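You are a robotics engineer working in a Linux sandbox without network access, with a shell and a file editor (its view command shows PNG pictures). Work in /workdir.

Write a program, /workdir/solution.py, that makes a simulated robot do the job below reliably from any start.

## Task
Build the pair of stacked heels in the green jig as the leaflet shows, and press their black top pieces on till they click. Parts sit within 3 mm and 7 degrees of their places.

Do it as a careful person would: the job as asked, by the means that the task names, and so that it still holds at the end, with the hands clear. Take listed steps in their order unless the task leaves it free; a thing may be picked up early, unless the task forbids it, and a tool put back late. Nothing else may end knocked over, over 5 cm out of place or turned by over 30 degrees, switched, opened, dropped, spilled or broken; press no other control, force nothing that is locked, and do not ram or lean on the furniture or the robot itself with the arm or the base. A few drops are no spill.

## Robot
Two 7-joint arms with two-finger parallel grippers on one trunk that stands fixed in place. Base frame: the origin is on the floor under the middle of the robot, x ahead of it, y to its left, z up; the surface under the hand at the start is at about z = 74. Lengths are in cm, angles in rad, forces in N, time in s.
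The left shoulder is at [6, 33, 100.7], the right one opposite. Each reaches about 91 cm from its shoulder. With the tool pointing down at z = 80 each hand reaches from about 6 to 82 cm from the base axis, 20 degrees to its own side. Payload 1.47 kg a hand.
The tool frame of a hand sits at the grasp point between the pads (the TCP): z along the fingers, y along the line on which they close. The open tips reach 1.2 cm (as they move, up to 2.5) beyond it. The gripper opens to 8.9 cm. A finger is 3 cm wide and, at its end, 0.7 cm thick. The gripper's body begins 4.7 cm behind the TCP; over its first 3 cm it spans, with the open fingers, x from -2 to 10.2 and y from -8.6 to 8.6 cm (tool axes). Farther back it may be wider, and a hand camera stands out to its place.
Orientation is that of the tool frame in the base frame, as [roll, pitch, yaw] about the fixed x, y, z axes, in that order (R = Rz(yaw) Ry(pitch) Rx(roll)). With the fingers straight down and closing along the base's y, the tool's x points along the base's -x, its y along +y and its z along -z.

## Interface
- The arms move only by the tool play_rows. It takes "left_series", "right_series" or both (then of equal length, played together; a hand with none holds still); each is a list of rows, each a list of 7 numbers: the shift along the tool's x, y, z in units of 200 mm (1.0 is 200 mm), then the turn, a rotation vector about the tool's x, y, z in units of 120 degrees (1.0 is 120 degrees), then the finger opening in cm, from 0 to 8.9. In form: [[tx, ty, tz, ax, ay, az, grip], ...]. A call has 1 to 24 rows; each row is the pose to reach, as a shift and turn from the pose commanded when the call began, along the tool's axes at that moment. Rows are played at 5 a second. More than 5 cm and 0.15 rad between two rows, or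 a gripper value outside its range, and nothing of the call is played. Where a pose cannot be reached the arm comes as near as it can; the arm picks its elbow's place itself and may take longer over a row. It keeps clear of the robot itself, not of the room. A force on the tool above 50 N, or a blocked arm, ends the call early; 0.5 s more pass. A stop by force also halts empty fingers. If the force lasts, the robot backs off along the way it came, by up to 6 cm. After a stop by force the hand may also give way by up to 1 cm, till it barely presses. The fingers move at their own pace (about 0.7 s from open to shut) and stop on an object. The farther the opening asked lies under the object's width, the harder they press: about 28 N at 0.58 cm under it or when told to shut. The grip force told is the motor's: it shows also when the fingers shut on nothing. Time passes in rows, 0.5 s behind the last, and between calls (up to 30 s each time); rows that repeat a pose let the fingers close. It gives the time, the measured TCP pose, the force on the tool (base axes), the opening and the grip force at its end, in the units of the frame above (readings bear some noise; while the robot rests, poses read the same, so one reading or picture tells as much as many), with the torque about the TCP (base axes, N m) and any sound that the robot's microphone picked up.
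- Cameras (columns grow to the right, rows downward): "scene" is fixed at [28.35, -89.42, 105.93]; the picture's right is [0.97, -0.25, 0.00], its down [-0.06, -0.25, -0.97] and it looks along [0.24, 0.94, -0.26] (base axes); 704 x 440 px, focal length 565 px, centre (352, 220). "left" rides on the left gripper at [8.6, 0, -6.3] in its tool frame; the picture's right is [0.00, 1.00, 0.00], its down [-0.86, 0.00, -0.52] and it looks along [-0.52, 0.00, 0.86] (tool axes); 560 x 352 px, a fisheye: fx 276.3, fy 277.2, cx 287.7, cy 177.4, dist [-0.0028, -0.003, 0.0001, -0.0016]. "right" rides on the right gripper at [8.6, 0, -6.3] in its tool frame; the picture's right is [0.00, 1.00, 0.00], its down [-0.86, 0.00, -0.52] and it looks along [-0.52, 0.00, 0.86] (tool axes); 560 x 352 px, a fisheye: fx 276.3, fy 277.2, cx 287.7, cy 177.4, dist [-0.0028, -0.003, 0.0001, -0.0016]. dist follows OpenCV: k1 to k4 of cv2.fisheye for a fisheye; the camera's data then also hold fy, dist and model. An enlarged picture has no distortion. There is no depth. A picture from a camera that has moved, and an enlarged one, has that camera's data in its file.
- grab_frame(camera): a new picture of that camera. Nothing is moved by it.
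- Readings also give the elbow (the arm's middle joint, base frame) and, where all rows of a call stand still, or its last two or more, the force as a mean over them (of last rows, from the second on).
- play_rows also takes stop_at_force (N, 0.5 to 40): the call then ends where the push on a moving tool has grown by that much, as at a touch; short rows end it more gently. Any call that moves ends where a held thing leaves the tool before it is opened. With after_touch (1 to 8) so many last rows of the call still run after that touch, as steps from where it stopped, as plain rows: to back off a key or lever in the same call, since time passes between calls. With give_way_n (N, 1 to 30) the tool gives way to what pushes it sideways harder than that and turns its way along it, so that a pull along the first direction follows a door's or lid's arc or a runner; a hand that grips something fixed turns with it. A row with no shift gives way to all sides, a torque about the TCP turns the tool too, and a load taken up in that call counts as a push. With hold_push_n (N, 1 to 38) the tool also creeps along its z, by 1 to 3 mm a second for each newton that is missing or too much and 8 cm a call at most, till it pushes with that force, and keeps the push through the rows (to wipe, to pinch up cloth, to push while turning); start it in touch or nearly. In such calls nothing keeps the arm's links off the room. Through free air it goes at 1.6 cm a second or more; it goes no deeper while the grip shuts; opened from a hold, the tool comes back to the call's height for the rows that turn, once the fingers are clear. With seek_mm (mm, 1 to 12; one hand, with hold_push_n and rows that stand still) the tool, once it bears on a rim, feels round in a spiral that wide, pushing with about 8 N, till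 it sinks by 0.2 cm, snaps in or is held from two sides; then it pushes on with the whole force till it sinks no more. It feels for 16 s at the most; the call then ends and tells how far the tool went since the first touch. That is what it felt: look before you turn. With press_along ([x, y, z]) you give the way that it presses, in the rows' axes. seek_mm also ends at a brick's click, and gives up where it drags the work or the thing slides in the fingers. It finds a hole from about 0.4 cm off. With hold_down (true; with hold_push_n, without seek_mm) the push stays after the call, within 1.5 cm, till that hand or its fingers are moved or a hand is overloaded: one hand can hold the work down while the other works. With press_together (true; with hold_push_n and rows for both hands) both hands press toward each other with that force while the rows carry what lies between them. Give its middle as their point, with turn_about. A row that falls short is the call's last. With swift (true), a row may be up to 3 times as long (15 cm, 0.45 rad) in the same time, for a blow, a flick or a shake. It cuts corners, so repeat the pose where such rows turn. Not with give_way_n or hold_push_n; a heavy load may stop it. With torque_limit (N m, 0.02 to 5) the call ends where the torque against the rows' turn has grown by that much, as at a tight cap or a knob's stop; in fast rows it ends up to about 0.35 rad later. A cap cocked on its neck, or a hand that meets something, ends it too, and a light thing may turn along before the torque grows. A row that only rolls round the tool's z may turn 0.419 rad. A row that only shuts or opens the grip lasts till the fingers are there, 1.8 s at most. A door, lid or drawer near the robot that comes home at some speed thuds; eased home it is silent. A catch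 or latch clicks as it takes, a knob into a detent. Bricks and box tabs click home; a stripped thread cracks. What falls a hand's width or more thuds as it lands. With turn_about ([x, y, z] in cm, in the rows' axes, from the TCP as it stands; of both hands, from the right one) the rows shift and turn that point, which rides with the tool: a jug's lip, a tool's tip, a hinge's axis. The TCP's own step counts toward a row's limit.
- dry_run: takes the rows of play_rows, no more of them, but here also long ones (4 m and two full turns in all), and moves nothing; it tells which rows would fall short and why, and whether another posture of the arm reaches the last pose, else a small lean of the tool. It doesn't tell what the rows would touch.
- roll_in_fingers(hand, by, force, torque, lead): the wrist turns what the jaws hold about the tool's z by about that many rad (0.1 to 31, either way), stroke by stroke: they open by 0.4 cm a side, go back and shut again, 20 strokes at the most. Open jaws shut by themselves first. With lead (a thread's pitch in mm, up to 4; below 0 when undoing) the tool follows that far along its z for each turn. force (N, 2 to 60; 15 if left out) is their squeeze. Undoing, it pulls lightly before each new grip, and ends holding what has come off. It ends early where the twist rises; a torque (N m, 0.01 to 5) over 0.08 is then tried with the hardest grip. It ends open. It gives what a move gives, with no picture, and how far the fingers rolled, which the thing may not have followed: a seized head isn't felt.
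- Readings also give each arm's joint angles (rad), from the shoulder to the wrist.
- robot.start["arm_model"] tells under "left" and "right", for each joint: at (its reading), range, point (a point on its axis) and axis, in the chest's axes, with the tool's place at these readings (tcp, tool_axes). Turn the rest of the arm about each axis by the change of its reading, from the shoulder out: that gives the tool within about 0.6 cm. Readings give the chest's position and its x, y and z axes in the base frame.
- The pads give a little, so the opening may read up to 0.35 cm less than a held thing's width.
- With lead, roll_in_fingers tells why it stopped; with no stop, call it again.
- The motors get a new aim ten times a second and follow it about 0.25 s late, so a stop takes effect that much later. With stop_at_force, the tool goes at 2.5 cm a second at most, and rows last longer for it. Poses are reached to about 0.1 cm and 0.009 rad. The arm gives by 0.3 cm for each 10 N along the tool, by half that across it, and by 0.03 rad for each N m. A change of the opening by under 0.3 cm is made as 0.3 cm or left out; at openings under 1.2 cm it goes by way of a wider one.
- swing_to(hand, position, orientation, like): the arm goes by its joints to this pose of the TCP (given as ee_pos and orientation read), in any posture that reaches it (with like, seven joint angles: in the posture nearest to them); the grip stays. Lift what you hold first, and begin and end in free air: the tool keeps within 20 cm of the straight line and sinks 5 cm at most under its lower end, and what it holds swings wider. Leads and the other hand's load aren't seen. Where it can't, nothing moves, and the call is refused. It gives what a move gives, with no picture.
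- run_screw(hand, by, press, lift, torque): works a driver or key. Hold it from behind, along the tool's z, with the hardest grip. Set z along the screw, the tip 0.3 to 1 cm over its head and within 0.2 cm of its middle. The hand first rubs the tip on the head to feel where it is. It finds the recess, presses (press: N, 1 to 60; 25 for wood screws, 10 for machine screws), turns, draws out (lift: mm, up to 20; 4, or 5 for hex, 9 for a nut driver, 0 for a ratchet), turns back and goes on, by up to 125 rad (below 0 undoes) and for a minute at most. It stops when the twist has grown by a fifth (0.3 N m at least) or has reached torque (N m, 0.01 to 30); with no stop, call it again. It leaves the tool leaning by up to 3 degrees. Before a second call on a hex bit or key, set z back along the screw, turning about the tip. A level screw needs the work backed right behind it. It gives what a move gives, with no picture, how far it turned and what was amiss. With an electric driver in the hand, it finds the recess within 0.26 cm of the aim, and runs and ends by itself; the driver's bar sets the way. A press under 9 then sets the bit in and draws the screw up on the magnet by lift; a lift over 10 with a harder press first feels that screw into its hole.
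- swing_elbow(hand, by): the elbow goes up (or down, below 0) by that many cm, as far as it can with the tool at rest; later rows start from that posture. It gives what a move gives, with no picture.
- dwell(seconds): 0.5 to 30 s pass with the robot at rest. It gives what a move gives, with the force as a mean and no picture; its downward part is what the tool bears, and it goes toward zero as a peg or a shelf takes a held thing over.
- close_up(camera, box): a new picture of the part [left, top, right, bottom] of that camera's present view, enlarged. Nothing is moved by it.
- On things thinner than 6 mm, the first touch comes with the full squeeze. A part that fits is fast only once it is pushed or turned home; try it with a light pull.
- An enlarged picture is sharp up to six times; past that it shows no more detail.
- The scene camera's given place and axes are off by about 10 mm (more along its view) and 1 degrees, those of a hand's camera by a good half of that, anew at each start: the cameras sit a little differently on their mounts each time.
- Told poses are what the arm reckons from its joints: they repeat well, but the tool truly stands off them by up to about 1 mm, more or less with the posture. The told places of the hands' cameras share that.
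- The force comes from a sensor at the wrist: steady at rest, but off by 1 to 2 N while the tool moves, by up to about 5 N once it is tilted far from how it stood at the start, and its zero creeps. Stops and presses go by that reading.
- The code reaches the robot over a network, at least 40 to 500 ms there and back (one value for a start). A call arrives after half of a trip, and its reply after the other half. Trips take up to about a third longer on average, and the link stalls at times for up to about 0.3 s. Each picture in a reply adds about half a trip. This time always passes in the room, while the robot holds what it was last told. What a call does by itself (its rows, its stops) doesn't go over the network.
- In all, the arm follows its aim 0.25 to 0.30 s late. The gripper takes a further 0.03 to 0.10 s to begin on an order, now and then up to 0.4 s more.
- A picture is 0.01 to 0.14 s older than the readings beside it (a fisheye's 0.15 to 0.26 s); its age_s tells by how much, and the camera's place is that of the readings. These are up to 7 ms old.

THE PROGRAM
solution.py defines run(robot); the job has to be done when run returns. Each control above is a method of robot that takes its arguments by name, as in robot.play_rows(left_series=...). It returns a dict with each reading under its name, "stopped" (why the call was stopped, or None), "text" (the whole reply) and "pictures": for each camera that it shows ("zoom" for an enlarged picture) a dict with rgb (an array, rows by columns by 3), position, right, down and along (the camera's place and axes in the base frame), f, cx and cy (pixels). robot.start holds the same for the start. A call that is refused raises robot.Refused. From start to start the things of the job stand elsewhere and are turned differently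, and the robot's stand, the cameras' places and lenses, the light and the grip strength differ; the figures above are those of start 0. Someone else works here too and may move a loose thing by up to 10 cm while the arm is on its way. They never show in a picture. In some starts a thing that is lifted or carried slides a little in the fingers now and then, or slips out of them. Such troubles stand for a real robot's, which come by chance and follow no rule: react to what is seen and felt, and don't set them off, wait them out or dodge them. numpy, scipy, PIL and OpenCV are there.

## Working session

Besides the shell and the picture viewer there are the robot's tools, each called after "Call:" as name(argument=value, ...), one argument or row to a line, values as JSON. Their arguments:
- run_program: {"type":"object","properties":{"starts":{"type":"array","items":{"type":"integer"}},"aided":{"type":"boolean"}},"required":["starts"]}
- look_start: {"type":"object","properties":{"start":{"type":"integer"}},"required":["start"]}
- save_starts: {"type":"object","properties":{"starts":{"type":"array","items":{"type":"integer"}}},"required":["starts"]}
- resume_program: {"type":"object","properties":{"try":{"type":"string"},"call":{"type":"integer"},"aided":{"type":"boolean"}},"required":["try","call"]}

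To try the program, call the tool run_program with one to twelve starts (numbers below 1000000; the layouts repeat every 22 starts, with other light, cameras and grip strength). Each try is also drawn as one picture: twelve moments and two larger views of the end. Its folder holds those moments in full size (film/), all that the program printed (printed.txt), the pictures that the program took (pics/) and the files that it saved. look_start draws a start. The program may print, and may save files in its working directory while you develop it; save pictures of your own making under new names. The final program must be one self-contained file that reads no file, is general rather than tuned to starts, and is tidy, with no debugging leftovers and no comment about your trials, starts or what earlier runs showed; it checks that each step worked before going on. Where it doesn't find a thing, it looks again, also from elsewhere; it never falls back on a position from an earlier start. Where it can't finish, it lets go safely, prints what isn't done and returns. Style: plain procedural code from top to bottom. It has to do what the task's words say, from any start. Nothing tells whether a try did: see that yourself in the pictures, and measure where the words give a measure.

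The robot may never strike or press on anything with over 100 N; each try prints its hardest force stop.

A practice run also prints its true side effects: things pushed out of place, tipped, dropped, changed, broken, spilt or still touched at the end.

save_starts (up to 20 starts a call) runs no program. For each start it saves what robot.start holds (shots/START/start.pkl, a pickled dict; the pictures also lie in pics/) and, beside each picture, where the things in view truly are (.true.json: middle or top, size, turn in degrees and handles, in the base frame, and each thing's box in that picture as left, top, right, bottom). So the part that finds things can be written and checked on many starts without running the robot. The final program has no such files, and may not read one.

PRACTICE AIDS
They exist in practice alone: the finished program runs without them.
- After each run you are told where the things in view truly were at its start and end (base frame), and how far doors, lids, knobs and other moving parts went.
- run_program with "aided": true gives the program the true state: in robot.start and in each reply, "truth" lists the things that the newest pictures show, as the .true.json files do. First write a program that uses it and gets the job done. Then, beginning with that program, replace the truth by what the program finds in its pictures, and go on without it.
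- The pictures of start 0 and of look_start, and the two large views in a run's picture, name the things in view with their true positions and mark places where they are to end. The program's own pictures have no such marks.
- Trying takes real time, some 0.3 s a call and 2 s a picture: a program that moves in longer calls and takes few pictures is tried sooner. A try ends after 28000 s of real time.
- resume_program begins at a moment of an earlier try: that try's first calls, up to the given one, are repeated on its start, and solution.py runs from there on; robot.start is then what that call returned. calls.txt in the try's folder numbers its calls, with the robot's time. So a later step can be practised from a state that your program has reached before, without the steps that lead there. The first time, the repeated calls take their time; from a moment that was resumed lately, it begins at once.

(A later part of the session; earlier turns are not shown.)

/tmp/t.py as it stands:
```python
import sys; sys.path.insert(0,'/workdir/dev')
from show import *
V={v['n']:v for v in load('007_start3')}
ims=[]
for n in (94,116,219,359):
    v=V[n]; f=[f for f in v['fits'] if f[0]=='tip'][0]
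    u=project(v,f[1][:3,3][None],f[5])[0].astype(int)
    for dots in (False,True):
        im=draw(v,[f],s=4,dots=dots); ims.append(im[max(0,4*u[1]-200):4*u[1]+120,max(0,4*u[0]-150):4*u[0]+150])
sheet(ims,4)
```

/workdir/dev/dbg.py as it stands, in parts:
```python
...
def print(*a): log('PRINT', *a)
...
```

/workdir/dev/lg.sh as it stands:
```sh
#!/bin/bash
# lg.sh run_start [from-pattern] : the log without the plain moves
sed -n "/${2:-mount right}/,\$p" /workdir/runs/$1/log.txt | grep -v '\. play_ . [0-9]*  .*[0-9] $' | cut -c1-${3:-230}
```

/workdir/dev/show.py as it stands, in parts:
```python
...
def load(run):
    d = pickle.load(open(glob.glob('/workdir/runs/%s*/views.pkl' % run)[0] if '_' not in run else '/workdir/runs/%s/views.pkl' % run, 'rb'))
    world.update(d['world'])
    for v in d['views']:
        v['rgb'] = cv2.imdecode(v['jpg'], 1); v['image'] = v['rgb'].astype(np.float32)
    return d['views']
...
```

View /workdir/start0/pics/000_scene.png

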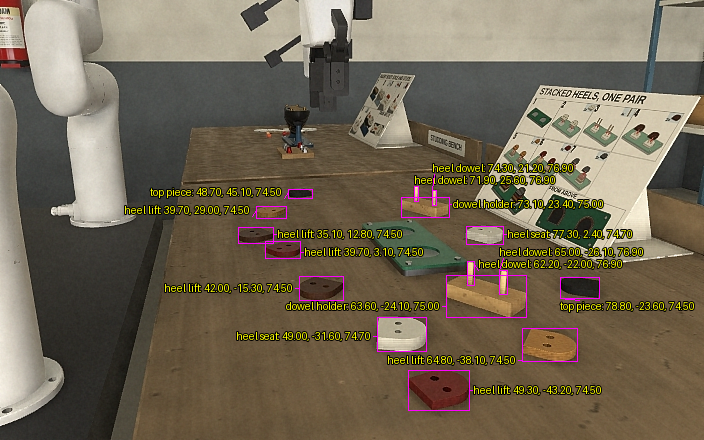

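```bash
cd /workdir; cat dev/show.py dev/t_cal.py dev/t_plan.py; dev/lg.sh 011_start3 | head -150 | cut -c1-200
```

```text
"""show.py run n1 n2 ... : pictures of calls with the fits drawn; out /tmp/a.png"""
import pickle, sys, glob
exec(''.join(open(f).read() for f in sorted(glob.glob('/workdir/dev/p[1-2]_*.py'))))
def load(run):
    d = pickle.load(open(glob.glob('/workdir/runs/%s*/views.pkl' % run)[0] if '_' not in run else '/workdir/runs/%s/views.pkl' % run, 'rb'))
    world.update(d['world'])
    for v in d['views']:
        v['rgb'] = cv2.imdecode(v['jpg'], 1); v['image'] = v['rgb'].astype(np.float32)
    return d['views']
def draw(v, fits=None, s=1.0, dots=True):
    im = cv2.resize(np.clip(v['rgb'] * min(2.0, 215 / np.percentile(v['rgb'], 99.5)), 0, 255).astype(np.uint8), None, fx=s, fy=s, interpolation=cv2.INTER_CUBIC)
    for k, (kind, T, sup, blocks, guess, eye) in enumerate(v['fits'] if fits is None else fits):
        e = apply(inverse(T), eye[:3, 3]); rows = shape_edges(kind, e)
        rows = rows[((e - rows[:, :3]) * rows[:, 6:]).sum(1) >= 0]
        P = apply(T, rows[:, :3]); P = P[in_sight(v, P, blocks)]
        c = [(0, 255, 0), (255, 0, 255), (0, 200, 255), (255, 255, 0)][k % 4]
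        for u in project(v, P, eye) if dots else []:
            cv2.circle(im, tuple(np.round((u * s - .5) * 16).astype(int)), 16, c, -1, cv2.LINE_AA, 4)
        cv2.putText(im, '%s %.2f' % (kind, sup), (4, 32 + 14 * k), 0, .45, c)
    cv2.putText(im, str(v['n']), (4, 15), 0, .5, (255, 255, 255))
    return im
def sheet(ims, cols=3, out='/tmp/a.png'):
    h, w = max(i.shape[0] for i in ims), max(i.shape[1] for i in ims); cols = min(cols, len(ims))
    W = np.zeros((-(-len(ims) // cols) * h, cols * w, 3), np.uint8)
    for k, i in enumerate(ims): W[k // cols * h:k // cols * h + i.shape[0], k % cols * w:k % cols * w + i.shape[1]] = i
    cv2.imwrite(out, W[..., ::-1])
if __name__ == '__main__':
    V = {v['n']: v for v in load(sys.argv[1])}
    opt = dict(a.split('=') for a in sys.argv[2:] if '=' in a)
    sheet([draw(V[int(n)], s=float(opt.get('s', 1)), dots='nodots' not in opt) for n in sys.argv[2:] if '=' not in n], int(opt.get('cols', 3)))
import sys; sys.path.insert(0,'/workdir/dev'); runs=sys.argv[1:]; sys.argv=['x']
from show import *
exec(open('/workdir/dev/p4_survey.py').read())
np.set_printoptions(precision=2, suppress=True, linewidth=200)
for run in runs:
    V=load(run)
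    for hand in HANDS:
        S=[]
        for v in V:
            if v['hand']==hand and v['n']<48:
                f=[f for f in v['fits'] if f[0]=='jig' and f[2]>0.5]
                if f: S.append((v, inverse(f[-1][5])@f[-1][1], f[-1][2]))
        m,j=adjust_mount(hand,[s[:2] for s in S],world['jigs'][hand])
        print(run,hand,m[:3,3],j[:3,3],'was',world['jigs'][hand][:3,3])
        if len(runs)==1:
            for v,T,s in S:
                X=inverse(j)@v['told']@m@T; print('   ',v['n'],'%.2f'%s,X[:3,3],np.degrees(turn_of(X)),'%.0f'%np.linalg.norm(T[:3,3]))
import pickle, sys, time, glob
exec(''.join(open(f).read() for f in sorted(glob.glob('dev/p[1-5]_*.py'))))
L=pickle.load(open('dev/layouts.pkl','rb'))
def desc(m):
    if m is None or m['cost']>=UNFIT: return 'X'
    g=m['grasp']; return '%s%d/%d:%.1f'%(m['hand'][0], round(np.degrees(azimuth_of(g if m['kind']!='dowel' else m['goal']@g))), round(np.degrees(np.arccos(-g[2,2]))), m['cost'])
for st in map(int,sys.argv[1:]):
    world.update(bench=74.0, emptied=[], step='seat', shoulder={'left':np.array([6,33,100.7]),'right':np.array([6,-33,100.7])}, **L[st]); t0=time.time(); out=[]
    for kind in STEPS:
        for m in share_out(kind,places(kind)):
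            s=desc(m)
            if m['cost']>=UNFIT and kind!='dowel':
                r=move_nearer(kind,m['start'],m['place']); s='['+desc(r)+']'
                if r:
                    for t in world['things']:
                        if t['T'] is m['start']: t['T']=r['goal']
                else: s+=str(m['start'][:2,3].round())
            out.append(kind[:2]+' '+s)
    print(st,'%.0fs'%(time.time()-t0),' | '.join(out))
[47 111] mount right (-0.13 0.07 0.48 | -0.3 -0.2 0.7) jig (61.28 -15.01 75.42 | 0.0 0.0 -90.0)
[47 111] ===== seat right 3.0 (73.18 -26.69 75.52 | 0.1 0.1 157.0) (61.22 -21.08 76.50 | 0.0 0.0 -90.0) (0.00 0.05 1.33 | 180.0 0.0 180.0) 
[53 144]   . play_ r 20 {'stop_at_force': 5} [73.14, -26.65, 76.89] F [0.1, -0.3, 0.2] gap 7.28 0.0 J 0.1 0.9 0.0 1.2 -0.0 1.0 0.5 E 113.6 
[57 159] load seat (0.10 0.08 -0.11 | 0.1 0.0 0.0) ['0.87'] [('heel seat', [61.3, -26.2, 82.2], -90.0, 0)]
[57 159] place [('pocket', '(61.33 -21.03 75.47 ', '0.76')]
[58 159]   . play_ r 24 {'stop_at_force': 5} [61.32, -20.98, 78.85] F [0.3, -0.2, -0.4] gap 5.67 27.7 J -0.1 0.6 0.4 1.8 -0.3 0.8 -1.2 E 122.41 
[59 165]   . play_ r 11 {'stop_at_force': 3.5} [61.35, -20.98, 77.94] F [0.1, -0.3, -0.2] gap 5.67 27.6 J -0.1 0.6 0.4 1.8 -0.3 0.8 -1.2 E 122.0 
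[60 168]   . play_ r 2 {'stop_at_force': 5} [61.36, -20.97, 77.9] F [0.3, -0.1, 1.5] gap 5.67 27.0 J -0.1 0.6 0.4 1.8 -0.3 0.8 -1.2 E 122.0 
[60 169] feel seat True [ 0.06 -0.03  0.04]
[63 173] placed seat True False (61.33 -21.03 76.42 | 0.0 0.0 -90.1) (61.38 -21.06 76.35 | -0.1 -0.7 -90.0) [('heel seat', [61.3, -21.0, 75.7], -90.0, 0)]
[63 173] ===== seat right 3.1 (41.41 -3.79 75.55 | -0.1 -0.1 -82.0) (61.23 -9.08 76.50 | 0.0 0.0 -90.0) (0.00 0.05 1.33 | 180.0 0.0 180.0) 
[67 177]   . play_ r 20 {'stop_at_force': 5} [41.46, -3.86, 76.83] F [0.2, -0.1, 0.0] gap 7.28 0.0 J 0.1 0.4 0.5 2.3 -0.3 0.6 -0.8 E 126.41 
[70 189] load seat (0.04 0.07 -0.10 | 0.0 -0.0 -0.1) ['0.87'] [('heel seat', [61.3, -14.1, 82.2], -90.0, 0)]
[70 189] place [('pocket', '(61.32 -9.02 75.46 |', '0.76')]
[71 189]   . play_ r 24 {'stop_at_force': 5} [61.29, -8.94, 78.7] F [0.2, -0.2, -0.3] gap 5.67 27.6 J 0.1 0.7 0.4 1.6 -0.3 0.9 -1.0 E 119.91 
[72 195]   . play_ r 10 {'stop_at_force': 3.5} [61.32, -8.99, 77.89] F [-0.1, -0.2, -0.2] gap 5.67 27.7 J 0.1 0.7 0.4 1.6 -0.3 0.9 -1.0 E 119.5 
[73 198]   . play_ r 2 {'stop_at_force': 5} [61.34, -8.97, 77.85] F [-1.0, -0.4, 2.4] gap 5.67 27.2 J 0.1 0.7 0.4 1.6 -0.3 0.9 -1.0 E 119.5 
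[73 199] feel seat True [ 0.04  0.02 -0.  ]
[76 202] placed seat True False (61.32 -9.02 76.42 | 0.0 0.0 -90.1) (61.36 -8.99 76.39 | -0.1 -0.2 -90.5) [('heel seat', [61.3, -9.0, 75.7], -90.0, 0)]
[76 202] ===== dowel right 1.5 (66.10 -35.27 79.24 | 0.0 0.3 8.0) (60.82 -22.18 80.00 | 0.0 0.0 68.0) (-0.40 0.00 0.68 | 180.0 0.0 0.0) 
[80 208]   . play_ r 15 {'stop_at_force': 5} [65.66, -35.36, 79.81] F [0.4, -0.4, -0.1] gap 2.03 0.1 J -0.1 0.6 0.1 1.7 -0.1 0.9 -0.1 E 121.3 
[83 220] load dowel (-0.00 -0.07 -0.07 | 0.2 1.2 -0.0) ['0.82'] [('heel dowel', [58.9, -26.8, 83.7], -23.0, 0)]
[83 220] place [('seat', '(61.40 -21.07 76.42 ', '0.93')]
[84 220]   . play_ r 22 {'stop_at_force': 5} [60.79, -22.56, 82.19] F [0.3, -0.2, 0.0] gap 0.81 27.9 J -0.1 0.5 0.3 1.9 -0.2 0.8 -0.9 E 124.41 
[85 226]   . play_ r 10 {'stop_at_force': 3.5} [60.78, -22.58, 81.28] F [0.0, -0.1, -0.2] gap 0.81 27.7 J -0.1 0.5 0.3 1.9 -0.2 0.8 -0.9 E 124.09 
[86 228]   . play_ r 5 {'stop_at_force': 5} [60.8, -22.55, 80.71] F [-1.5, -0.3, 3.6] gap 0.81 27.7 J -0.1 0.5 0.3 1.9 -0.2 0.8 -0.9 E 123.88 
[86 230] feel dowel True [ 0.02 -0.02  0.05]
[89 234] placed dowel True False (61.00 -22.17 79.92 | 0.0 0.0 68.0) (61.05 -22.20 79.87 | -0.1 -1.0 68.0) [('heel seat', [61.3, -21.1, 75.7], -89.0, 0), ('heel dowel', [60.9, -22.2, 77.7], -23.0, 0)]
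[89 234] ===== dowel right 1.5 (66.73 -40.28 79.20 | 0.0 0.0 -14.1) (60.82 -19.98 80.00 | 0.0 0.0 -68.0) (-0.40 0.00 0.68 | 180.0 0.0 0.0) 
[93 239]   . play_ r 15 {'stop_at_force': 5} [66.37, -40.21, 79.87] F [0.1, -0.4, -0.1] gap 1.95 0.2 J -0.1 0.7 0.0 1.6 -0.0 0.9 0.1 E 120.8 
[96 250] load dowel (0.00 -0.00 -0.05 | 0.1 0.9 -0.0) ['0.86'] [('heel dowel', [58.8, -15.3, 83.9], -136.0, 0)]
[96 250] place [('seat', '(61.40 -21.08 76.41 ', '0.93')]
[97 250]   . play_ r 22 {'stop_at_force': 5} [60.84, -19.63, 82.2] F [0.1, -0.4, 0.1] gap 0.81 27.6 J 0.3 0.5 -0.1 1.8 0.0 0.8 1.4 E 124.21 
[98 256]   . play_ r 11 {'stop_at_force': 3.5} [60.85, -19.6, 81.29] F [0.4, -0.2, 0.0] gap 0.81 27.8 J 0.3 0.5 -0.1 1.8 0.0 0.8 1.4 E 123.89 
[99 259]   . play_ r 5 {'stop_at_force': 5} [60.87, -19.6, 80.67] F [-0.7, -0.6, 2.8] gap 0.81 27.5 J 0.3 0.5 -0.1 1.8 0.0 0.8 1.4 E 123.69 
[99 260] feel dowel True [0.05 0.01 0.03]
[102 264] placed dowel True False (60.97 -19.99 79.92 | 0.0 0.0 -68.0) (61.02 -19.96 79.89 | 0.2 -1.2 -68.0) [('heel seat', [61.3, -21.0, 75.7], -90.0, 0), ('heel dowel', [60.9, -19.9, 77.7], -136.0, 
[102 264] ===== dowel left 2.1 (73.25 10.71 79.24 | -0.0 -0.1 -18.9) (60.83 -10.18 80.00 | 0.0 0.0 68.0) (-0.40 0.00 0.68 | 180.0 0.0 0.0) 
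[107 275]   . play_ l 15 {'stop_at_force': 5} [72.85, 10.79, 79.98] F [-0.4, 0.0, 0.4] gap 1.95 0.0 J -2.5 -1.1 2.5 0.9 0.6 1.3 -0.2 E 108.79 
[110 286] load dowel (-0.02 -0.06 -0.03 | 0.3 0.9 -0.0) ['0.85'] [('heel dowel', [58.6, -14.7, 83.8], 23.0, 0)]
[110 286] place [('seat', '(61.31 -9.00 76.53 |', '0.93')]
[111 286]   . play_ l 22 {'stop_at_force': 5} [60.64, -10.39, 82.19] F [-0.6, -0.3, 0.6] gap 0.81 27.6 J -2.1 -1.1 2.3 0.9 0.8 1.3 1.6 E 109.41 
[112 292]   . play_ l 10 {'stop_at_force': 3.5} [60.66, -10.41, 81.35] F [-0.9, 0.2, 0.5] gap 0.81 27.9 J -2.1 -1.2 2.3 0.9 0.8 1.3 1.6 E 109.1 
[113 294]   . play_ l 5 {'stop_at_force': 5} [60.72, -10.41, 80.71] F [-0.3, 0.0, 3.1] gap 0.81 28.0 J -2.1 -1.2 2.4 0.9 0.7 1.3 1.6 E 109.1 
[113 296] feel dowel True [0.02 0.03 0.  ]
[116 300] placed dowel True False (60.91 -10.10 80.00 | 0.0 0.0 68.0) (60.93 -10.12 79.91 | 0.0 -1.0 68.0) [('heel seat', [61.3, -9.0, 75.7], -90.0, 0), ('heel dowel', [60.9, -10.1, 77.7], 22.0, 0)]
[116 300] ===== dowel left 2.8 (75.42 6.19 79.20 | 0.0 0.0 -19.1) (60.83 -7.98 80.00 | 0.0 0.0 -68.0) (-0.67 0.00 0.59 | 180.0 -10.0 0.0) 
[120 304]   . play_ l 16 {'stop_at_force': 5} [74.77, 6.44, 79.75] F [-0.7, -0.2, 0.7] gap 1.95 0.1 J -2.5 -1.1 2.6 1.0 0.6 1.0 -0.2 E 109.51 
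[123 315] load dowel (-0.03 0.01 -0.06 | -0.2 -0.1 0.0) ['0.84'] [('heel dowel', [58.9, -3.3, 83.8], -113.0, 0)]
[123 315] place [('seat', '(61.35 -9.03 76.52 |', '0.92')]
[124 315]   . play_ l 22 {'stop_at_force': 5} [60.7, -7.38, 82.19] F [-0.6, 0.4, 0.6] gap 0.81 27.0 J -2.2 -0.8 2.7 1.4 0.6 0.9 -0.9 E 117.0 
[125 320]   . play_ l 10 {'stop_at_force': 3.5} [60.69, -7.33, 81.46] F [-2.3, 0.9, 3.3] gap 0.81 28.0 J -2.2 -0.8 2.7 1.4 0.6 0.9 -0.9 E 116.69 
[126 323]   . play_ l 6 {'stop_at_force': 5} [60.67, -7.35, 80.52] F [-1.4, 0.6, 2.7] gap 0.81 27.5 J -2.2 -0.9 2.7 1.4 0.6 0.9 -0.9 E 116.39 
[126 325] feel dowel True [-0.03 -0.01 -0.14]
[129 329] placed dowel True False (60.95 -7.93 80.00 | 0.0 0.0 -68.0) (60.95 -7.93 79.86 | 0.1 -0.9 -68.0) [('heel seat', [61.3, -9.0, 75.7], -90.0, 0), ('heel dowel', [60.9, -7.9, 77.7], -113.0, 0)]
[129 329] ===== brown right 0.9 (42.84 -16.97 74.92 | -0.0 -0.0 168.7) (61.23 -9.08 77.50 | 0.0 0.0 -90.0) (0.00 -0.03 1.37 | 180.0 0.0 180.0) 
[134 339]   . play_ r 21 {'stop_at_force': 5} [42.77, -17.04, 76.3] F [0.4, -0.2, 0.3] gap 7.12 0.1 J 0.4 0.2 0.0 2.5 -0.0 0.5 0.7 E 128.51 
[138 354] load brown (0.09 0.05 -0.05 | -0.1 0.4 -0.3) ['0.73'] [('heel lift', [61.1, -14.1, 82.1], -90.0, 0)]
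[138 354] place [('seat', '(61.40 -9.08 76.40 |', '0.85'), ('tip', '(61.02 -7.96 79.91 |', '0.88'), ('tip', '(61.01 -10.14 79.90 ', '0.79')]
[139 354]   . play_ r 15 {'stop_at_force': 5} [61.36, -9.02, 82.8] F [0.3, -0.3, -0.4] gap 5.56 27.6 J 0.2 0.6 0.2 1.6 -0.2 0.9 -1.1 E 121.91 
[140 358]   . play_ r 11 {'stop_at_force': 3.5} [61.34, -9.0, 81.85] F [0.5, -0.4, -0.5] gap 5.56 26.7 J 0.2 0.6 0.2 1.6 -0.2 0.9 -1.1 E 121.59 
[141 361]   . play_ r 17 {'stop_at_force': 5} [61.33, -9.01, 78.82] F [0.4, -0.3, -0.1] gap 5.56 28.0 J 0.2 0.7 0.2 1.6 -0.2 0.8 -1.1 E 120.48 
[141 365] feel brown True [-0.01 -0.06 -0.02]
[144 369] placed brown True False (61.42 -9.05 77.42 | 0.0 0.0 -90.2) (61.42 -9.12 77.40 | -0.4 1.8 -90.7) [('heel seat', [61.3, -9.0, 75.7], -90.0, 0), ('heel dowel', [60.9, -10.1, 77.7], 22.0, 0), (
[144 369] ===== brown right 1.0 (48.20 -31.17 74.97 | 0.5 -0.1 22.8) (61.22 -21.08 77.50 | 0.0 0.0 -90.0) (0.00 -0.03 1.37 | 180.0 0.0 0.0) 
[148 373]   . play_ r 21 {'stop_at_force': 5} [48.22, -31.41, 76.44] F [0.1, -0.2, -0.1] gap 7.12 0.0 J 0.0 0.2 -0.0 2.4 0.0 0.5 -0.4 E 127.9 
[152 388] load brown (-0.00 0.05 -0.19 | -0.3 -0.8 0.2) ['0.80'] [('heel lift', [61.2, -16.0, 81.9], -90.0, 1)]
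[152 388] place [('seat', '(61.40 -21.04 76.43 ', '0.84'), ('tip', '(61.02 -19.94 79.91 ', '0.77'), ('tip', '(61.01 -22.13 79.90 ', '0.84')]
[153 388]   . play_ r 15 {'stop_at_force': 5} [61.32, -21.07, 82.93] F [0.3, -0.3, -0.3] gap 5.56 27.4 J 0.3 0.5 -0.1 1.8 0.1 0.8 1.7 E 124.42 
[154 392]   . play_ r 11 {'stop_at_force': 3.5} [61.35, -21.05, 82.01] F [0.2, -0.2, -0.2] gap 5.56 27.2 J 0.3 0.5 -0.1 1.8 0.1 0.8 1.7 E 124.07 
[155 394]   . play_ r 17 {'stop_at_force': 5} [61.35, -21.06, 78.98] F [0.4, -0.1, 1.6] gap 5.56 27.3 J 0.3 0.5 -0.1 1.8 0.1 0.8 1.7 E 123.0 
[155 398] feel brown True [0.01 0.   0.  ]
[158 402] placed brown True False (61.42 -21.04 77.42 | 0.0 0.0 -90.3) (61.46 -21.04 77.41 | 0.1 -0.9 -90.8) [('heel seat', [61.3, -21.0, 75.7], -90.0, 0), ('heel dowel', [60.9, -22.1, 77.7], -24.0, 0
[158 402] ===== tan right 0.9 (57.17 -37.26 74.96 | -0.1 -0.2 -115.0) (61.22 -21.08 78.50 | 0.0 0.0 -90.0) (0.00 -0.10 1.40 | 180.0 0.0 180.0) 
[163 410]   . play_ r 21 {'stop_at_force': 5} [57.13, -37.23, 76.36] F [0.1, 0.0, -0.3] gap 7.12 0.1 J -0.2 0.5 0.1 2.1 -0.1 0.6 -1.1 E 124.6 
[166 421] load tan (0.06 0.03 -0.06 | -0.0 -0.1 0.9) ['0.75'] [('heel lift', [61.0, -26.1, 82.0], -89.0, 0)]
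[166 421] place [('brown', '(61.40 -21.07 77.34 ', '0.81'), ('tip', '(60.99 -19.98 79.91 ', '0.81'), ('tip', '(60.99 -22.16 79.91 ', '0.82')]
[167 421]   . play_ r 15 {'stop_at_force': 5} [61.28, -21.0, 82.82] F [0.2, -0.2, -0.2] gap 5.43 27.2 J -0.0 0.5 0.3 1.8 -0.2 0.9 -1.2 E 124.1 
[168 425]   . play_ r 10 {'stop_at_force': 3.5} [61.29, -21.03, 81.89] F [0.3, -0.3, -0.2] gap 5.43 27.0 J -0.0 0.5 0.3 1.8 -0.2 0.8 -1.2 E 123.79 
[169 428]   . play_ r 12 {'stop_at_force': 5} [61.32, -21.02, 79.88] F [0.2, 0.6, 1.6] gap 5.43 27.6 J -0.0 0.5 0.3 1.8 -0.2 0.8 -1.2 E 123.1 
[169 431] feel tan True [ 0.07 -0.01  0.01]
[172 434] placed tan True False (61.39 -21.07 78.42 | 0.0 0.0 -90.5) (61.49 -21.08 78.43 | -1.0 0.7 -90.5) [('heel seat', [61.3, -21.0, 75.7], -90.0, 0), ('heel dowel', [60.9, -22.1, 77.7], -24.0, 1),
[172 434] ===== tan right 1.1 (50.99 -17.21 74.81 | -0.8 0.2 -14.9) (61.23 -9.08 78.50 | 0.0 0.0 -90.0) (0.00 -0.10 1.40 | 180.0 0.0 180.0) 
[176 439]   . play_ r 21 {'stop_at_force': 5} [50.97, -17.27, 76.34] F [0.1, -0.3, -0.1] gap 6.99 0.1 J -0.1 0.4 0.5 2.2 -0.4 0.6 -2.3 E 125.6 
[179 452] load tan (-0.03 0.02 0.01 | 0.2 0.2 -0.3) ['0.80'] [('heel lift', [61.0, -14.0, 82.0], -90.0, 0)]
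[179 452] place [('brown', '(61.43 -9.08 77.38 |', '0.80'), ('tip', '(61.02 -7.94 79.91 |', '0.83'), ('tip', '(61.01 -10.14 79.91 ', '0.81')]
[180 452]   . play_ r 14 {'stop_at_force': 5} [61.24, -9.11, 82.72] F [0.1, -0.2, -0.4] gap 5.41 26.9 J 0.2 0.6 0.3 1.6 -0.2 0.9 -1.0 E 121.69 
[181 456]   . play_ r 10 {'stop_at_force': 3.5} [61.24, -9.08, 81.89] F [0.4, -0.3, -0.1] gap 5.41 28.4 J 0.2 0.6 0.3 1.6 -0.2 0.9 -1.0 E 121.5 
[182 458]   . play_ r 12 {'stop_at_force': 5} [61.3, -9.02, 79.85] F [0.3, -0.3, 2.0] gap 5.41 27.2 J 0.2 0.7 0.3 1.6 -0.2 0.9 -1.0 E 120.72 
[182 461] feel tan True [0.   0.05 0.05]
[185 465] placed tan True False (61.41 -9.04 78.42 | 0.0 0.0 -90.3) (61.47 -9.01 78.47 | -0.5 0.8 -90.3) [('heel seat', [61.3, -9.0, 75.7], -90.0, 0), ('heel dowel', [60.9, -10.1, 77.7], 22.0, 0), ('h
[185 465] ===== red right 0.9 (67.59 -49.42 74.91 | 0.0 -0.7 81.6) (61.23 -9.08 79.50 | 0.0 0.0 -90.0) (0.00 -0.18 1.42 | 180.0 0.0 180.0) 
[190 473]   . play_ r 21 {'stop_at_force': 5} [67.79, -49.47, 76.48] F [0.3, -0.3, -0.1] gap 6.99 0.1 J -0.0 0.9 -0.3 1.4 0.3 0.9 1.3 E 116.3 
[194 490] load red (0.10 0.08 -0.09 | 0.2 1.0 -0.2) ['0.76'] [('heel lift', [61.1, -14.2, 82.0], -90.0, 0)]
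[194 490] place [('tan', '(61.47 -9.03 78.43 |', '0.79'), ('tip', '(61.05 -7.95 79.91 |', '0.85'), ('tip', '(61.04 -10.14 79.91 ', '0.84')]
[195 490]   . play_ r 15 {'stop_at_force': 5} [61.2, -8.92, 82.83] F [0.3, -0.3, -0.3] gap 5.2 27.1 J 0.2 0.6 0.3 1.6 -0.2 0.9 -1.0 E 121.6 
[196 494]   . play_ r 10 {'stop_at_force': 3.5} [61.21, -8.9, 81.98] F [0.3, -0.1, -0.3] gap 5.2 27.3 J 0.2 0.6 0.3 1.6 -0.2 0.9 -1.0 E 121.39 
[197 497]   . play_ r 7 {'stop_at_force': 5} [61.23, -8.86, 80.92] F [0.6, 0.3, 1.7] gap 5.2 28.0 J 0.2 0.6 0.3 1.6 -0.2 0.9 -1.0 E 121.0 
[197 499] feel red True [0.04 0.06 0.  ]
[200 503] placed red True False (61.44 -9.04 79.42 | 0.0 0.0 -90.3) (61.49 -9.03 79.45 | 0.1 1.1 -90.3) [('heel seat', [61.3, -9.0, 75.7], -90.0, 0), ('heel dowel', [60.9, -10.1, 77.7], 22.0, 1), ('he
[200 503] ===== red right 1.2 (74.27 -14.27 74.97 | 0.1 0.3 -105.2) (61.22 -21.08 79.50 | 0.0 0.0 -90.0) (0.00 -0.18 1.42 | 180.0 0.0 180.0) 
[204 506]   . play_ r 21 {'stop_at_force': 5} [74.19, -14.14, 76.42] F [0.6, -0.2, -0.2] gap 6.81 0.1 J 0.2 1.1 0.2 0.9 -0.2 1.2 -1.0 E 107.99 
[207 518] load red (0.04 0.07 -0.07 | 0.3 0.4 -1.3) ['0.74'] [('heel lift', [61.0, -26.1, 82.0], -91.0, 0)]
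[207 518] place [('tan', '(61.48 -21.05 78.42 ', '0.80'), ('tip', '(61.08 -19.94 79.91 ', '0.83'), ('tip', '(61.06 -22.14 79.91 ', '0.81')]
[208 518]   . play_ r 15 {'stop_at_force': 5} [61.25, -20.97, 82.8] F [0.4, -0.2, -0.4] gap 5.25 27.2 J -0.1 0.5 0.3 1.8 -0.2 0.9 -1.2 E 124.0 
[209 522]   . play_ r 10 {'stop_at_force': 3.5} [61.25, -21.04, 81.95] F [0.5, 0.0, -0.3] gap 5.25 27.8 J -0.1 0.5 0.3 1.8 -0.2 0.9 -1.2 E 123.71 
[210 525]   . play_ r 7 {'stop_at_force': 5} [61.28, -21.01, 80.93] F [0.5, -0.2, 2.0] gap 5.25 27.7 J -0.1 0.5 0.3 1.8 -0.2 0.8 -1.2 E 123.4 
[210 527] feel red True [ 0.05 -0.01  0.02]
[213 530] placed red True False (61.47 -21.05 79.42 | 0.0 0.0 -90.5) (61.52 -21.06 79.42 | 0.1 2.0 -90.7) [('heel lift', [61.2, -21.0, 79.0], -91.0, 0), ('heel seat', [61.3, -21.0, 75.7], -90.0, 0), (
[213 530] ===== top left 0.8 (65.46 24.50 75.02 | 0.1 0.1 12.8) (61.23 -9.08 80.50 | 0.0 0.0 -90.0) (0.00 -0.25 1.44 | 180.0 0.0 0.0) 
[218 541]   . play_ l 21 {'stop_at_force': 5} [65.49, 24.24, 76.44] F [-0.9, 0.0, 0.5] gap 6.68 0.1 J -2.4 -0.9 2.4 1.6 0.7 0.9 -0.0 E 116.9 
[222 555] load top (0.06 0.01 0.07 | 0.2 -0.8 -0.4) ['0.80'] [('top piece', [60.9, -4.1, 82.0], -90.0, 1)]
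[222 555] place [('red', '(61.41 -9.15 79.53 |', '0.67'), ('tip', '(61.03 -7.97 80.01 |', '0.72'), ('tip', '(61.01 -10.16 80.00 ', '0.85')]
[223 555]   . play_ l 14 {'stop_at_force': 5} [61.24, -9.01, 82.79] F [-0.9, 0.4, 0.6] gap 5.07 28.1 J -2.2 -1.0 2.6 0.9 0.5 1.3 -1.1 E 111.5 
[224 559]   . play_ l 10 {'stop_at_force': 3.5} [61.09, -9.05, 82.06] F [-2.3, 0.4, 1.6] gap 5.07 27.9 J -2.2 -1.1 2.6 1.0 0.5 1.2 -1.1 E 111.4 
[224 562] feel top True [-0.08 -0.02  0.18]
[245 595] placed top True False (61.42 -9.07 80.50 | 0.0 0.0 -90.6) (61.33 -9.15 80.72 | -0.1 -0.3 -90.3) [('heel seat', [61.3, -9.0, 75.7], -90.0, 0), ('heel dowel', [60.9, -10.1, 77.7], 11.0, 0), ('
[245 595] ===== top right 1.0 (35.15 -47.05 75.01 | -0.0 0.0 -107.9) (61.22 -21.08 80.50 | 0.0 0.0 -90.0) (0.00 -0.25 1.44 | 180.0 0.0 180.0) 
[251 606]   . play_ r 21 {'stop_at_force': 5} [34.92, -47.19, 76.43] F [0.2, 0.2, 0.2] gap 6.84 0.1 J -0.1 -0.0 -0.4 2.8 -0.0 0.4 -1.7 E 130.1 
[254 619] load top (-0.10 0.00 0.07 | -1.2 -1.8 1.8) ['0.65', '0.67'] [('top piece', [60.9, -26.0, 82.2], -90.0, 3)]
[254 619] place [('red', '(61.53 -21.05 79.37 ', '0.75'), ('tip', '(61.16 -19.95 79.91 ', '0.80'), ('tip', '(61.12 -22.13 79.91 ', '0.78')]
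[255 619]   . play_ r 14 {'stop_at_force': 5} [61.26, -21.19, 82.76] F [0.3, 0.0, -0.4] gap 5.12 27.7 J 0.2 0.5 -0.0 1.9 0.0 0.8 -1.4 E 124.6 
[256 623]   . play_ r 11 {'stop_at_force': 3.5} [61.31, -21.17, 82.0] F [0.6, 0.0, 2.1] gap 5.12 27.9 J 0.2 0.5 -0.0 1.9 0.0 0.8 -1.4 E 124.41 
[256 626] feel top True [0.06 0.01 0.22]
[275 655] placed top True False (61.54 -21.05 80.42 | 0.0 0.0 -90.9) (61.62 -21.12 80.43 | 0.2 -0.3 -92.5) [('heel lift', [61.2, -21.1, 79.0], -92.0, 0), ('heel seat', [61.3, -21.0, 75.7], -90.0, 0), 
[275 655] DONE
[277 662] real time 907.2485921382904
```

```bash
cd /workdir; python3 - <<'E'
import pickle, numpy as np
L=pickle.load(open('dev/layouts.pkl','rb'))
for k in L:
    J=L[k]['jig']; P=[(J@[x,0,0,1])[:2] for x in (-6,6)]
    print(k, J[:2,3].round(1), round(np.degrees(np.arctan2(J[1,0],J[0,0]))), [round(min(np.hypot(p[0]-6,p[1]-s) for s in (33,-33)),1) for p in P], None if L[k]['leaflet'] is None else L[k]['leaflet'][:2,3].round())
E
ls runs/*/views.pkl | tr '\n' ' '; grep -h -i -B1 -A1 "heard" runs/013_start3/printed.txt runs/014_start3/printed.txt | cut -c1-250 | head; python3 dev/t_cal.py 009_start6
```

```text
0 [61.3  0.1] -90 [np.float64(61.6), np.float64(61.6)] [86.  6.]
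1 [ 61.  -14.6] -89 [np.float64(60.1), np.float64(56.5)] [ 85. -20.]
2 [66.2 -9.6] -90 [np.float64(67.0), np.float64(62.7)] [87. -5.]
3 [ 61.3 -14.4] -90 [np.float64(60.5), np.float64(56.7)] [ 84. -26.]
4 [61.6 10.3] -89 [np.float64(57.9), np.float64(62.6)] [85.  0.]
5 [61.2  0. ] -90 [np.float64(61.4), np.float64(61.4)] [83. -2.]
6 [65.9 -5.6] -90 [np.float64(68.1), np.float64(63.6)] [88. -8.]
7 [ 61.5 -10.4] -90 [np.float64(62.5), np.float64(57.9)] [ 84. -10.]
8 [66.2 -9.7] -90 [np.float64(67.0), np.float64(62.6)] [92.  0.]
9 [61.3 -9.9] -90 [np.float64(62.5), np.float64(57.8)] [86.  1.]
10 [60.9  0.6] -90 [np.float64(61.0), np.float64(61.4)] [87. -0.]
11 [ 60.4 -14.6] -89 [np.float64(59.6), np.float64(55.9)] [ 80. -27.]
runs/006_start1/views.pkl runs/006_start10/views.pkl runs/006_start11/views.pkl runs/007_start10/views.pkl runs/007_start3/views.pkl runs/008_start3/views.pkl runs/009_start0/views.pkl runs/009_start1/views.pkl runs/009_start11/views.pkl runs/009_start6/views.pkl runs/011_start0/views.pkl runs/011_start11/views.pkl runs/011_start3/views.pkl runs/011_start9/views.pkl     [('seat', 75.0), ('lift', 76.5), ('lift', 77.5), ('lift', 78.5), ('iece', 79.6)] False
38 676.0 [61.0, -8.91, 82.99] [-0.9, -0.7, 38.2] 0.0 ['heard: snap']
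    [('seat', 75.0), ('lift', 76.5), ('lift', 77.5), ('lift', 78.5), ('iece', 79.5)] False
--
    [('seat', [61.3, -20.9], -89.0, 75.0), ('iece', [61.1, -20.9], -92.0, 79.6)]
30 [61.04, -21.11, 81.71] [-1.1, -1.1, 29.5] 5.07 ['heard: snap..']
    [('seat', [61.3, -20.9], -90.0, 75.0), ('iece', [61.0, -21.0], -92.0, 79.5)]
009_start6 left [-0.31  0.09  0.25] [66.38 -5.16 75.83] was [66.38 -5.16 75.83]
    5 0.77 [-0.1  -0.25  0.09] [0.05 0.14 0.24] 45
    7 0.79 [-0.01  0.07 -0.13] [ 0.43 -0.14 -0.02] 40
    35 0.83 [ 0.01  0.02 -0.04] [ 0.11 -0.32  0.03] 25
    37 0.84 [ 0.01 -0.02  0.05] [ 0.55 -0.28  0.02] 19
    39 0.75 [-0.05  0.06  0.03] [ 0.21 -0.39  0.01] 15
    41 0.81 [ 0.03 -0.02  0.02] [ 0.39 -0.38 -0.01] 23
    43 0.76 [-0.06  0.01 -0.02] [-0.39 -0.61 -0.04] 16
    45 0.67 [-0.02 -0.04  0.03] [ 0.41 -0.45 -0.1 ] 17
009_start6 right [-0.31 -0.14  0.05] [66.23 -4.99 75.46] was [66.23 -4.99 75.46]
    15 0.72 [-0.08 -0.05 -0.03] [ 0.41 -1.02 -0.51] 43
    17 0.72 [0.01 0.01 0.  ] [-0.22  0.28 -0.05] 37
    19 0.69 [-0.09  0.02 -0.11] [-0.89 -0.44  0.18] 51
    22 0.73 [-0.02 -0.    0.02] [-0.11 -0.23 -0.1 ] 24
    24 0.75 [ 0.01 -0.03  0.  ] [ 0.42 -0.19 -0.07] 17
    26 0.73 [-0. -0.  0.] [ 0.18  0.   -0.02] 15
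    28 0.79 [0.01 0.02 0.03] [ 0.23 -0.02 -0.01] 24
    30 0.77 [-0.01  0.01  0.  ] [ 0.2  -0.15  0.09] 19
    32 0.81 [-0.   -0.01 -0.  ] [-0.32 -0.15 -0.01] 20
```

```bash
cd /workdir; ls shots | tr '\n' ' '; python3 - <<'E'
import json,glob,pickle,numpy as np
for d in sorted(glob.glob('shots/*'),key=lambda s:int(s.split('/')[1])):
    t=json.load(open(glob.glob(d+'/**/*scene*.true.json',recursive=True)[0]))
    t=t if isinstance(t,list) else t.get('things',t)
    s=pickle.load(open(d+'/start.pkl','rb'))
    print(d,[ (x['centre'][2],x.get('foot_top_z')) for x in t if 'seat' in x['name']][:1], s['chest position'], s['left_ee_pos'][2], sorted(set(x['name'] for x in t)) if d.endswith('/0') else '')
print(s.keys())
E
sed -i 's|HEIGHT\[.jig.\]) / 0.1\]|HEIGHT["jig"]) / ZP]|' dev/p4_survey.py; for z in 0.1 0.02 0.005; do echo ZP $z; sed "s/^runs=/X=/; s/^for run in runs/ZP=$z\nfor run in runs/" dev/t_cal.py > /tmp/t.py; python3 /tmp/t.py 009_start6 009_start0 009_start1 009_start11 011_start9; done
```

```text
0 1 10 11 2 3 4 5 6 7 8 9 shots/0 [(74.7, [74.0, 75.5])] [0.01, -0.01, 100.68] 97.95 ['dowel holder', 'heel dowel', 'heel lift', 'heel seat', 'top piece']
shots/1 [(74.7, [74.0, 75.5])] [0.01, -0.0, 100.69] 99.52 
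shots/2 [(74.7, [74.0, 75.5])] [0.02, -0.0, 100.7] 104.75 
shots/3 [(74.7, [74.0, 75.5])] [0.01, -0.0, 100.7] 108.95 
shots/4 [(74.7, [74.0, 75.5])] [0.01, -0.0, 100.69] 108.87 
shots/5 [(74.7, [74.0, 75.5])] [-0.01, -0.0, 100.7] 101.59 
shots/6 [(74.7, [74.0, 75.5])] [-0.01, -0.0, 100.69] 104.27 
shots/7 [(74.7, [74.0, 75.5])] [0.01, 0.03, 100.71] 104.59 
shots/8 [(74.7, [74.0, 75.5])] [0.01, -0.01, 100.69] 99.56 
shots/9 [(74.7, [74.0, 75.5])] [0.0, -0.01, 100.7] 105.63 
shots/10 [(74.7, [74.0, 75.5])] [-0.01, -0.0, 100.7] 103.55 
shots/11 [(74.7, [74.0, 75.5])] [0.01, -0.02, 100.68] 98.73 
dict_keys(['stopped', 'text', 'time', 'left_ee_pos', 'left_orientation', 'left_contact_force', 'left_moment', 'left_finger_gap', 'left_finger_force', 'left_joint angles', 'left_elbow', 'right_ee_pos', 'right_orientation', 'right_contact_force', 'right_moment', 'right_finger_gap', 'right_finger_force', 'right_joint angles', 'right_elbow', 'chest position', 'chest axes', 'pictures', 'arm_model'])
ZP 0.1
009_start6 left [-0.31  0.09  0.25] [66.38 -5.16 75.83] was [66.38 -5.16 75.83]
009_start6 right [-0.31 -0.14  0.05] [66.23 -4.99 75.46] was [66.23 -4.99 75.46]
009_start0 left [-0.08  0.12 -0.22] [61.23  0.08 75.55] was [61.23  0.08 75.55]
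009_start0 right [ 0.45 -0.41 -0.55] [61.16  0.06 75.43] was [61.16  0.06 75.43]
009_start1 left [ 0.43 -0.71 -1.78] [ 61.17 -14.95  75.6 ] was [ 61.17 -14.95  75.6 ]
009_start1 right [ 0.56 -0.09 -1.81] [ 61.19 -14.99  75.55] was [ 61.19 -14.99  75.55]
009_start11 left [ 0.23 -0.67  0.45] [ 61.19 -15.06  75.59] was [ 61.19 -15.06  75.59]
009_start11 right [-0.71 -0.59 -1.22] [ 61.22 -15.09  75.5 ] was [ 61.22 -15.09  75.5 ]
011_start9 left [ 0.02  0.   -0.59] [ 61.26 -10.06  75.55] was [ 61.26 -10.06  75.55]
011_start9 right [ 0.38  0.25 -0.07] [ 61.28 -10.02  75.42] was [ 61.28 -10.02  75.42]
ZP 0.02
009_start6 left [-0.28 -0.03  0.49] [66.39 -5.17 75.56] was [66.38 -5.16 75.83]
009_start6 right [-0.3  -0.12  0.03] [66.23 -5.   75.49] was [66.23 -4.99 75.46]
009_start0 left [-0.07  0.1  -0.18] [61.23  0.08 75.51] was [61.23  0.08 75.55]
009_start0 right [ 0.46 -0.38 -0.61] [61.16  0.05 75.49] was [61.16  0.06 75.43]
009_start1 left [ 0.44 -0.75 -1.7 ] [ 61.17 -14.95  75.52] was [ 61.17 -14.95  75.6 ]
009_start1 right [ 0.56 -0.11 -1.78] [ 61.19 -14.99  75.51] was [ 61.19 -14.99  75.55]
009_start11 left [ 0.24 -0.7   0.52] [ 61.19 -15.07  75.52] was [ 61.19 -15.06  75.59]
009_start11 right [-0.71 -0.59 -1.22] [ 61.23 -15.09  75.5 ] was [ 61.22 -15.09  75.5 ]
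011_start9 left [ 0.02 -0.02 -0.55] [ 61.26 -10.06  75.51] was [ 61.26 -10.06  75.55]
011_start9 right [ 0.38  0.29 -0.13] [ 61.27 -10.02  75.48] was [ 61.28 -10.02  75.42]
ZP 0.005
009_start6 left [-0.28 -0.06  0.54] [66.39 -5.17 75.5 ] was [66.38 -5.16 75.83]
009_start6 right [-0.3  -0.12  0.02] [66.23 -5.   75.5 ] was [66.23 -4.99 75.46]
009_start0 left [-0.07  0.09 -0.17] [61.23  0.08 75.5 ] was [61.23  0.08 75.55]
009_start0 right [ 0.46 -0.38 -0.62] [61.16  0.05 75.5 ] was [61.16  0.06 75.43]
009_start1 left [ 0.44 -0.76 -1.69] [ 61.17 -14.96  75.5 ] was [ 61.17 -14.95  75.6 ]
009_start1 right [ 0.56 -0.12 -1.77] [ 61.19 -14.99  75.5 ] was [ 61.19 -14.99  75.55]
009_start11 left [ 0.24 -0.71  0.53] [ 61.19 -15.07  75.5 ] was [ 61.19 -15.06  75.59]
009_start11 right [-0.71 -0.59 -1.22] [ 61.23 -15.09  75.5 ] was [ 61.22 -15.09  75.5 ]
011_start9 left [ 0.03 -0.02 -0.54] [ 61.26 -10.06  75.5 ] was [ 61.26 -10.06  75.55]
011_start9 right [ 0.38  0.29 -0.14] [ 61.27 -10.03  75.5 ] was [ 61.28 -10.02  75.42]
```

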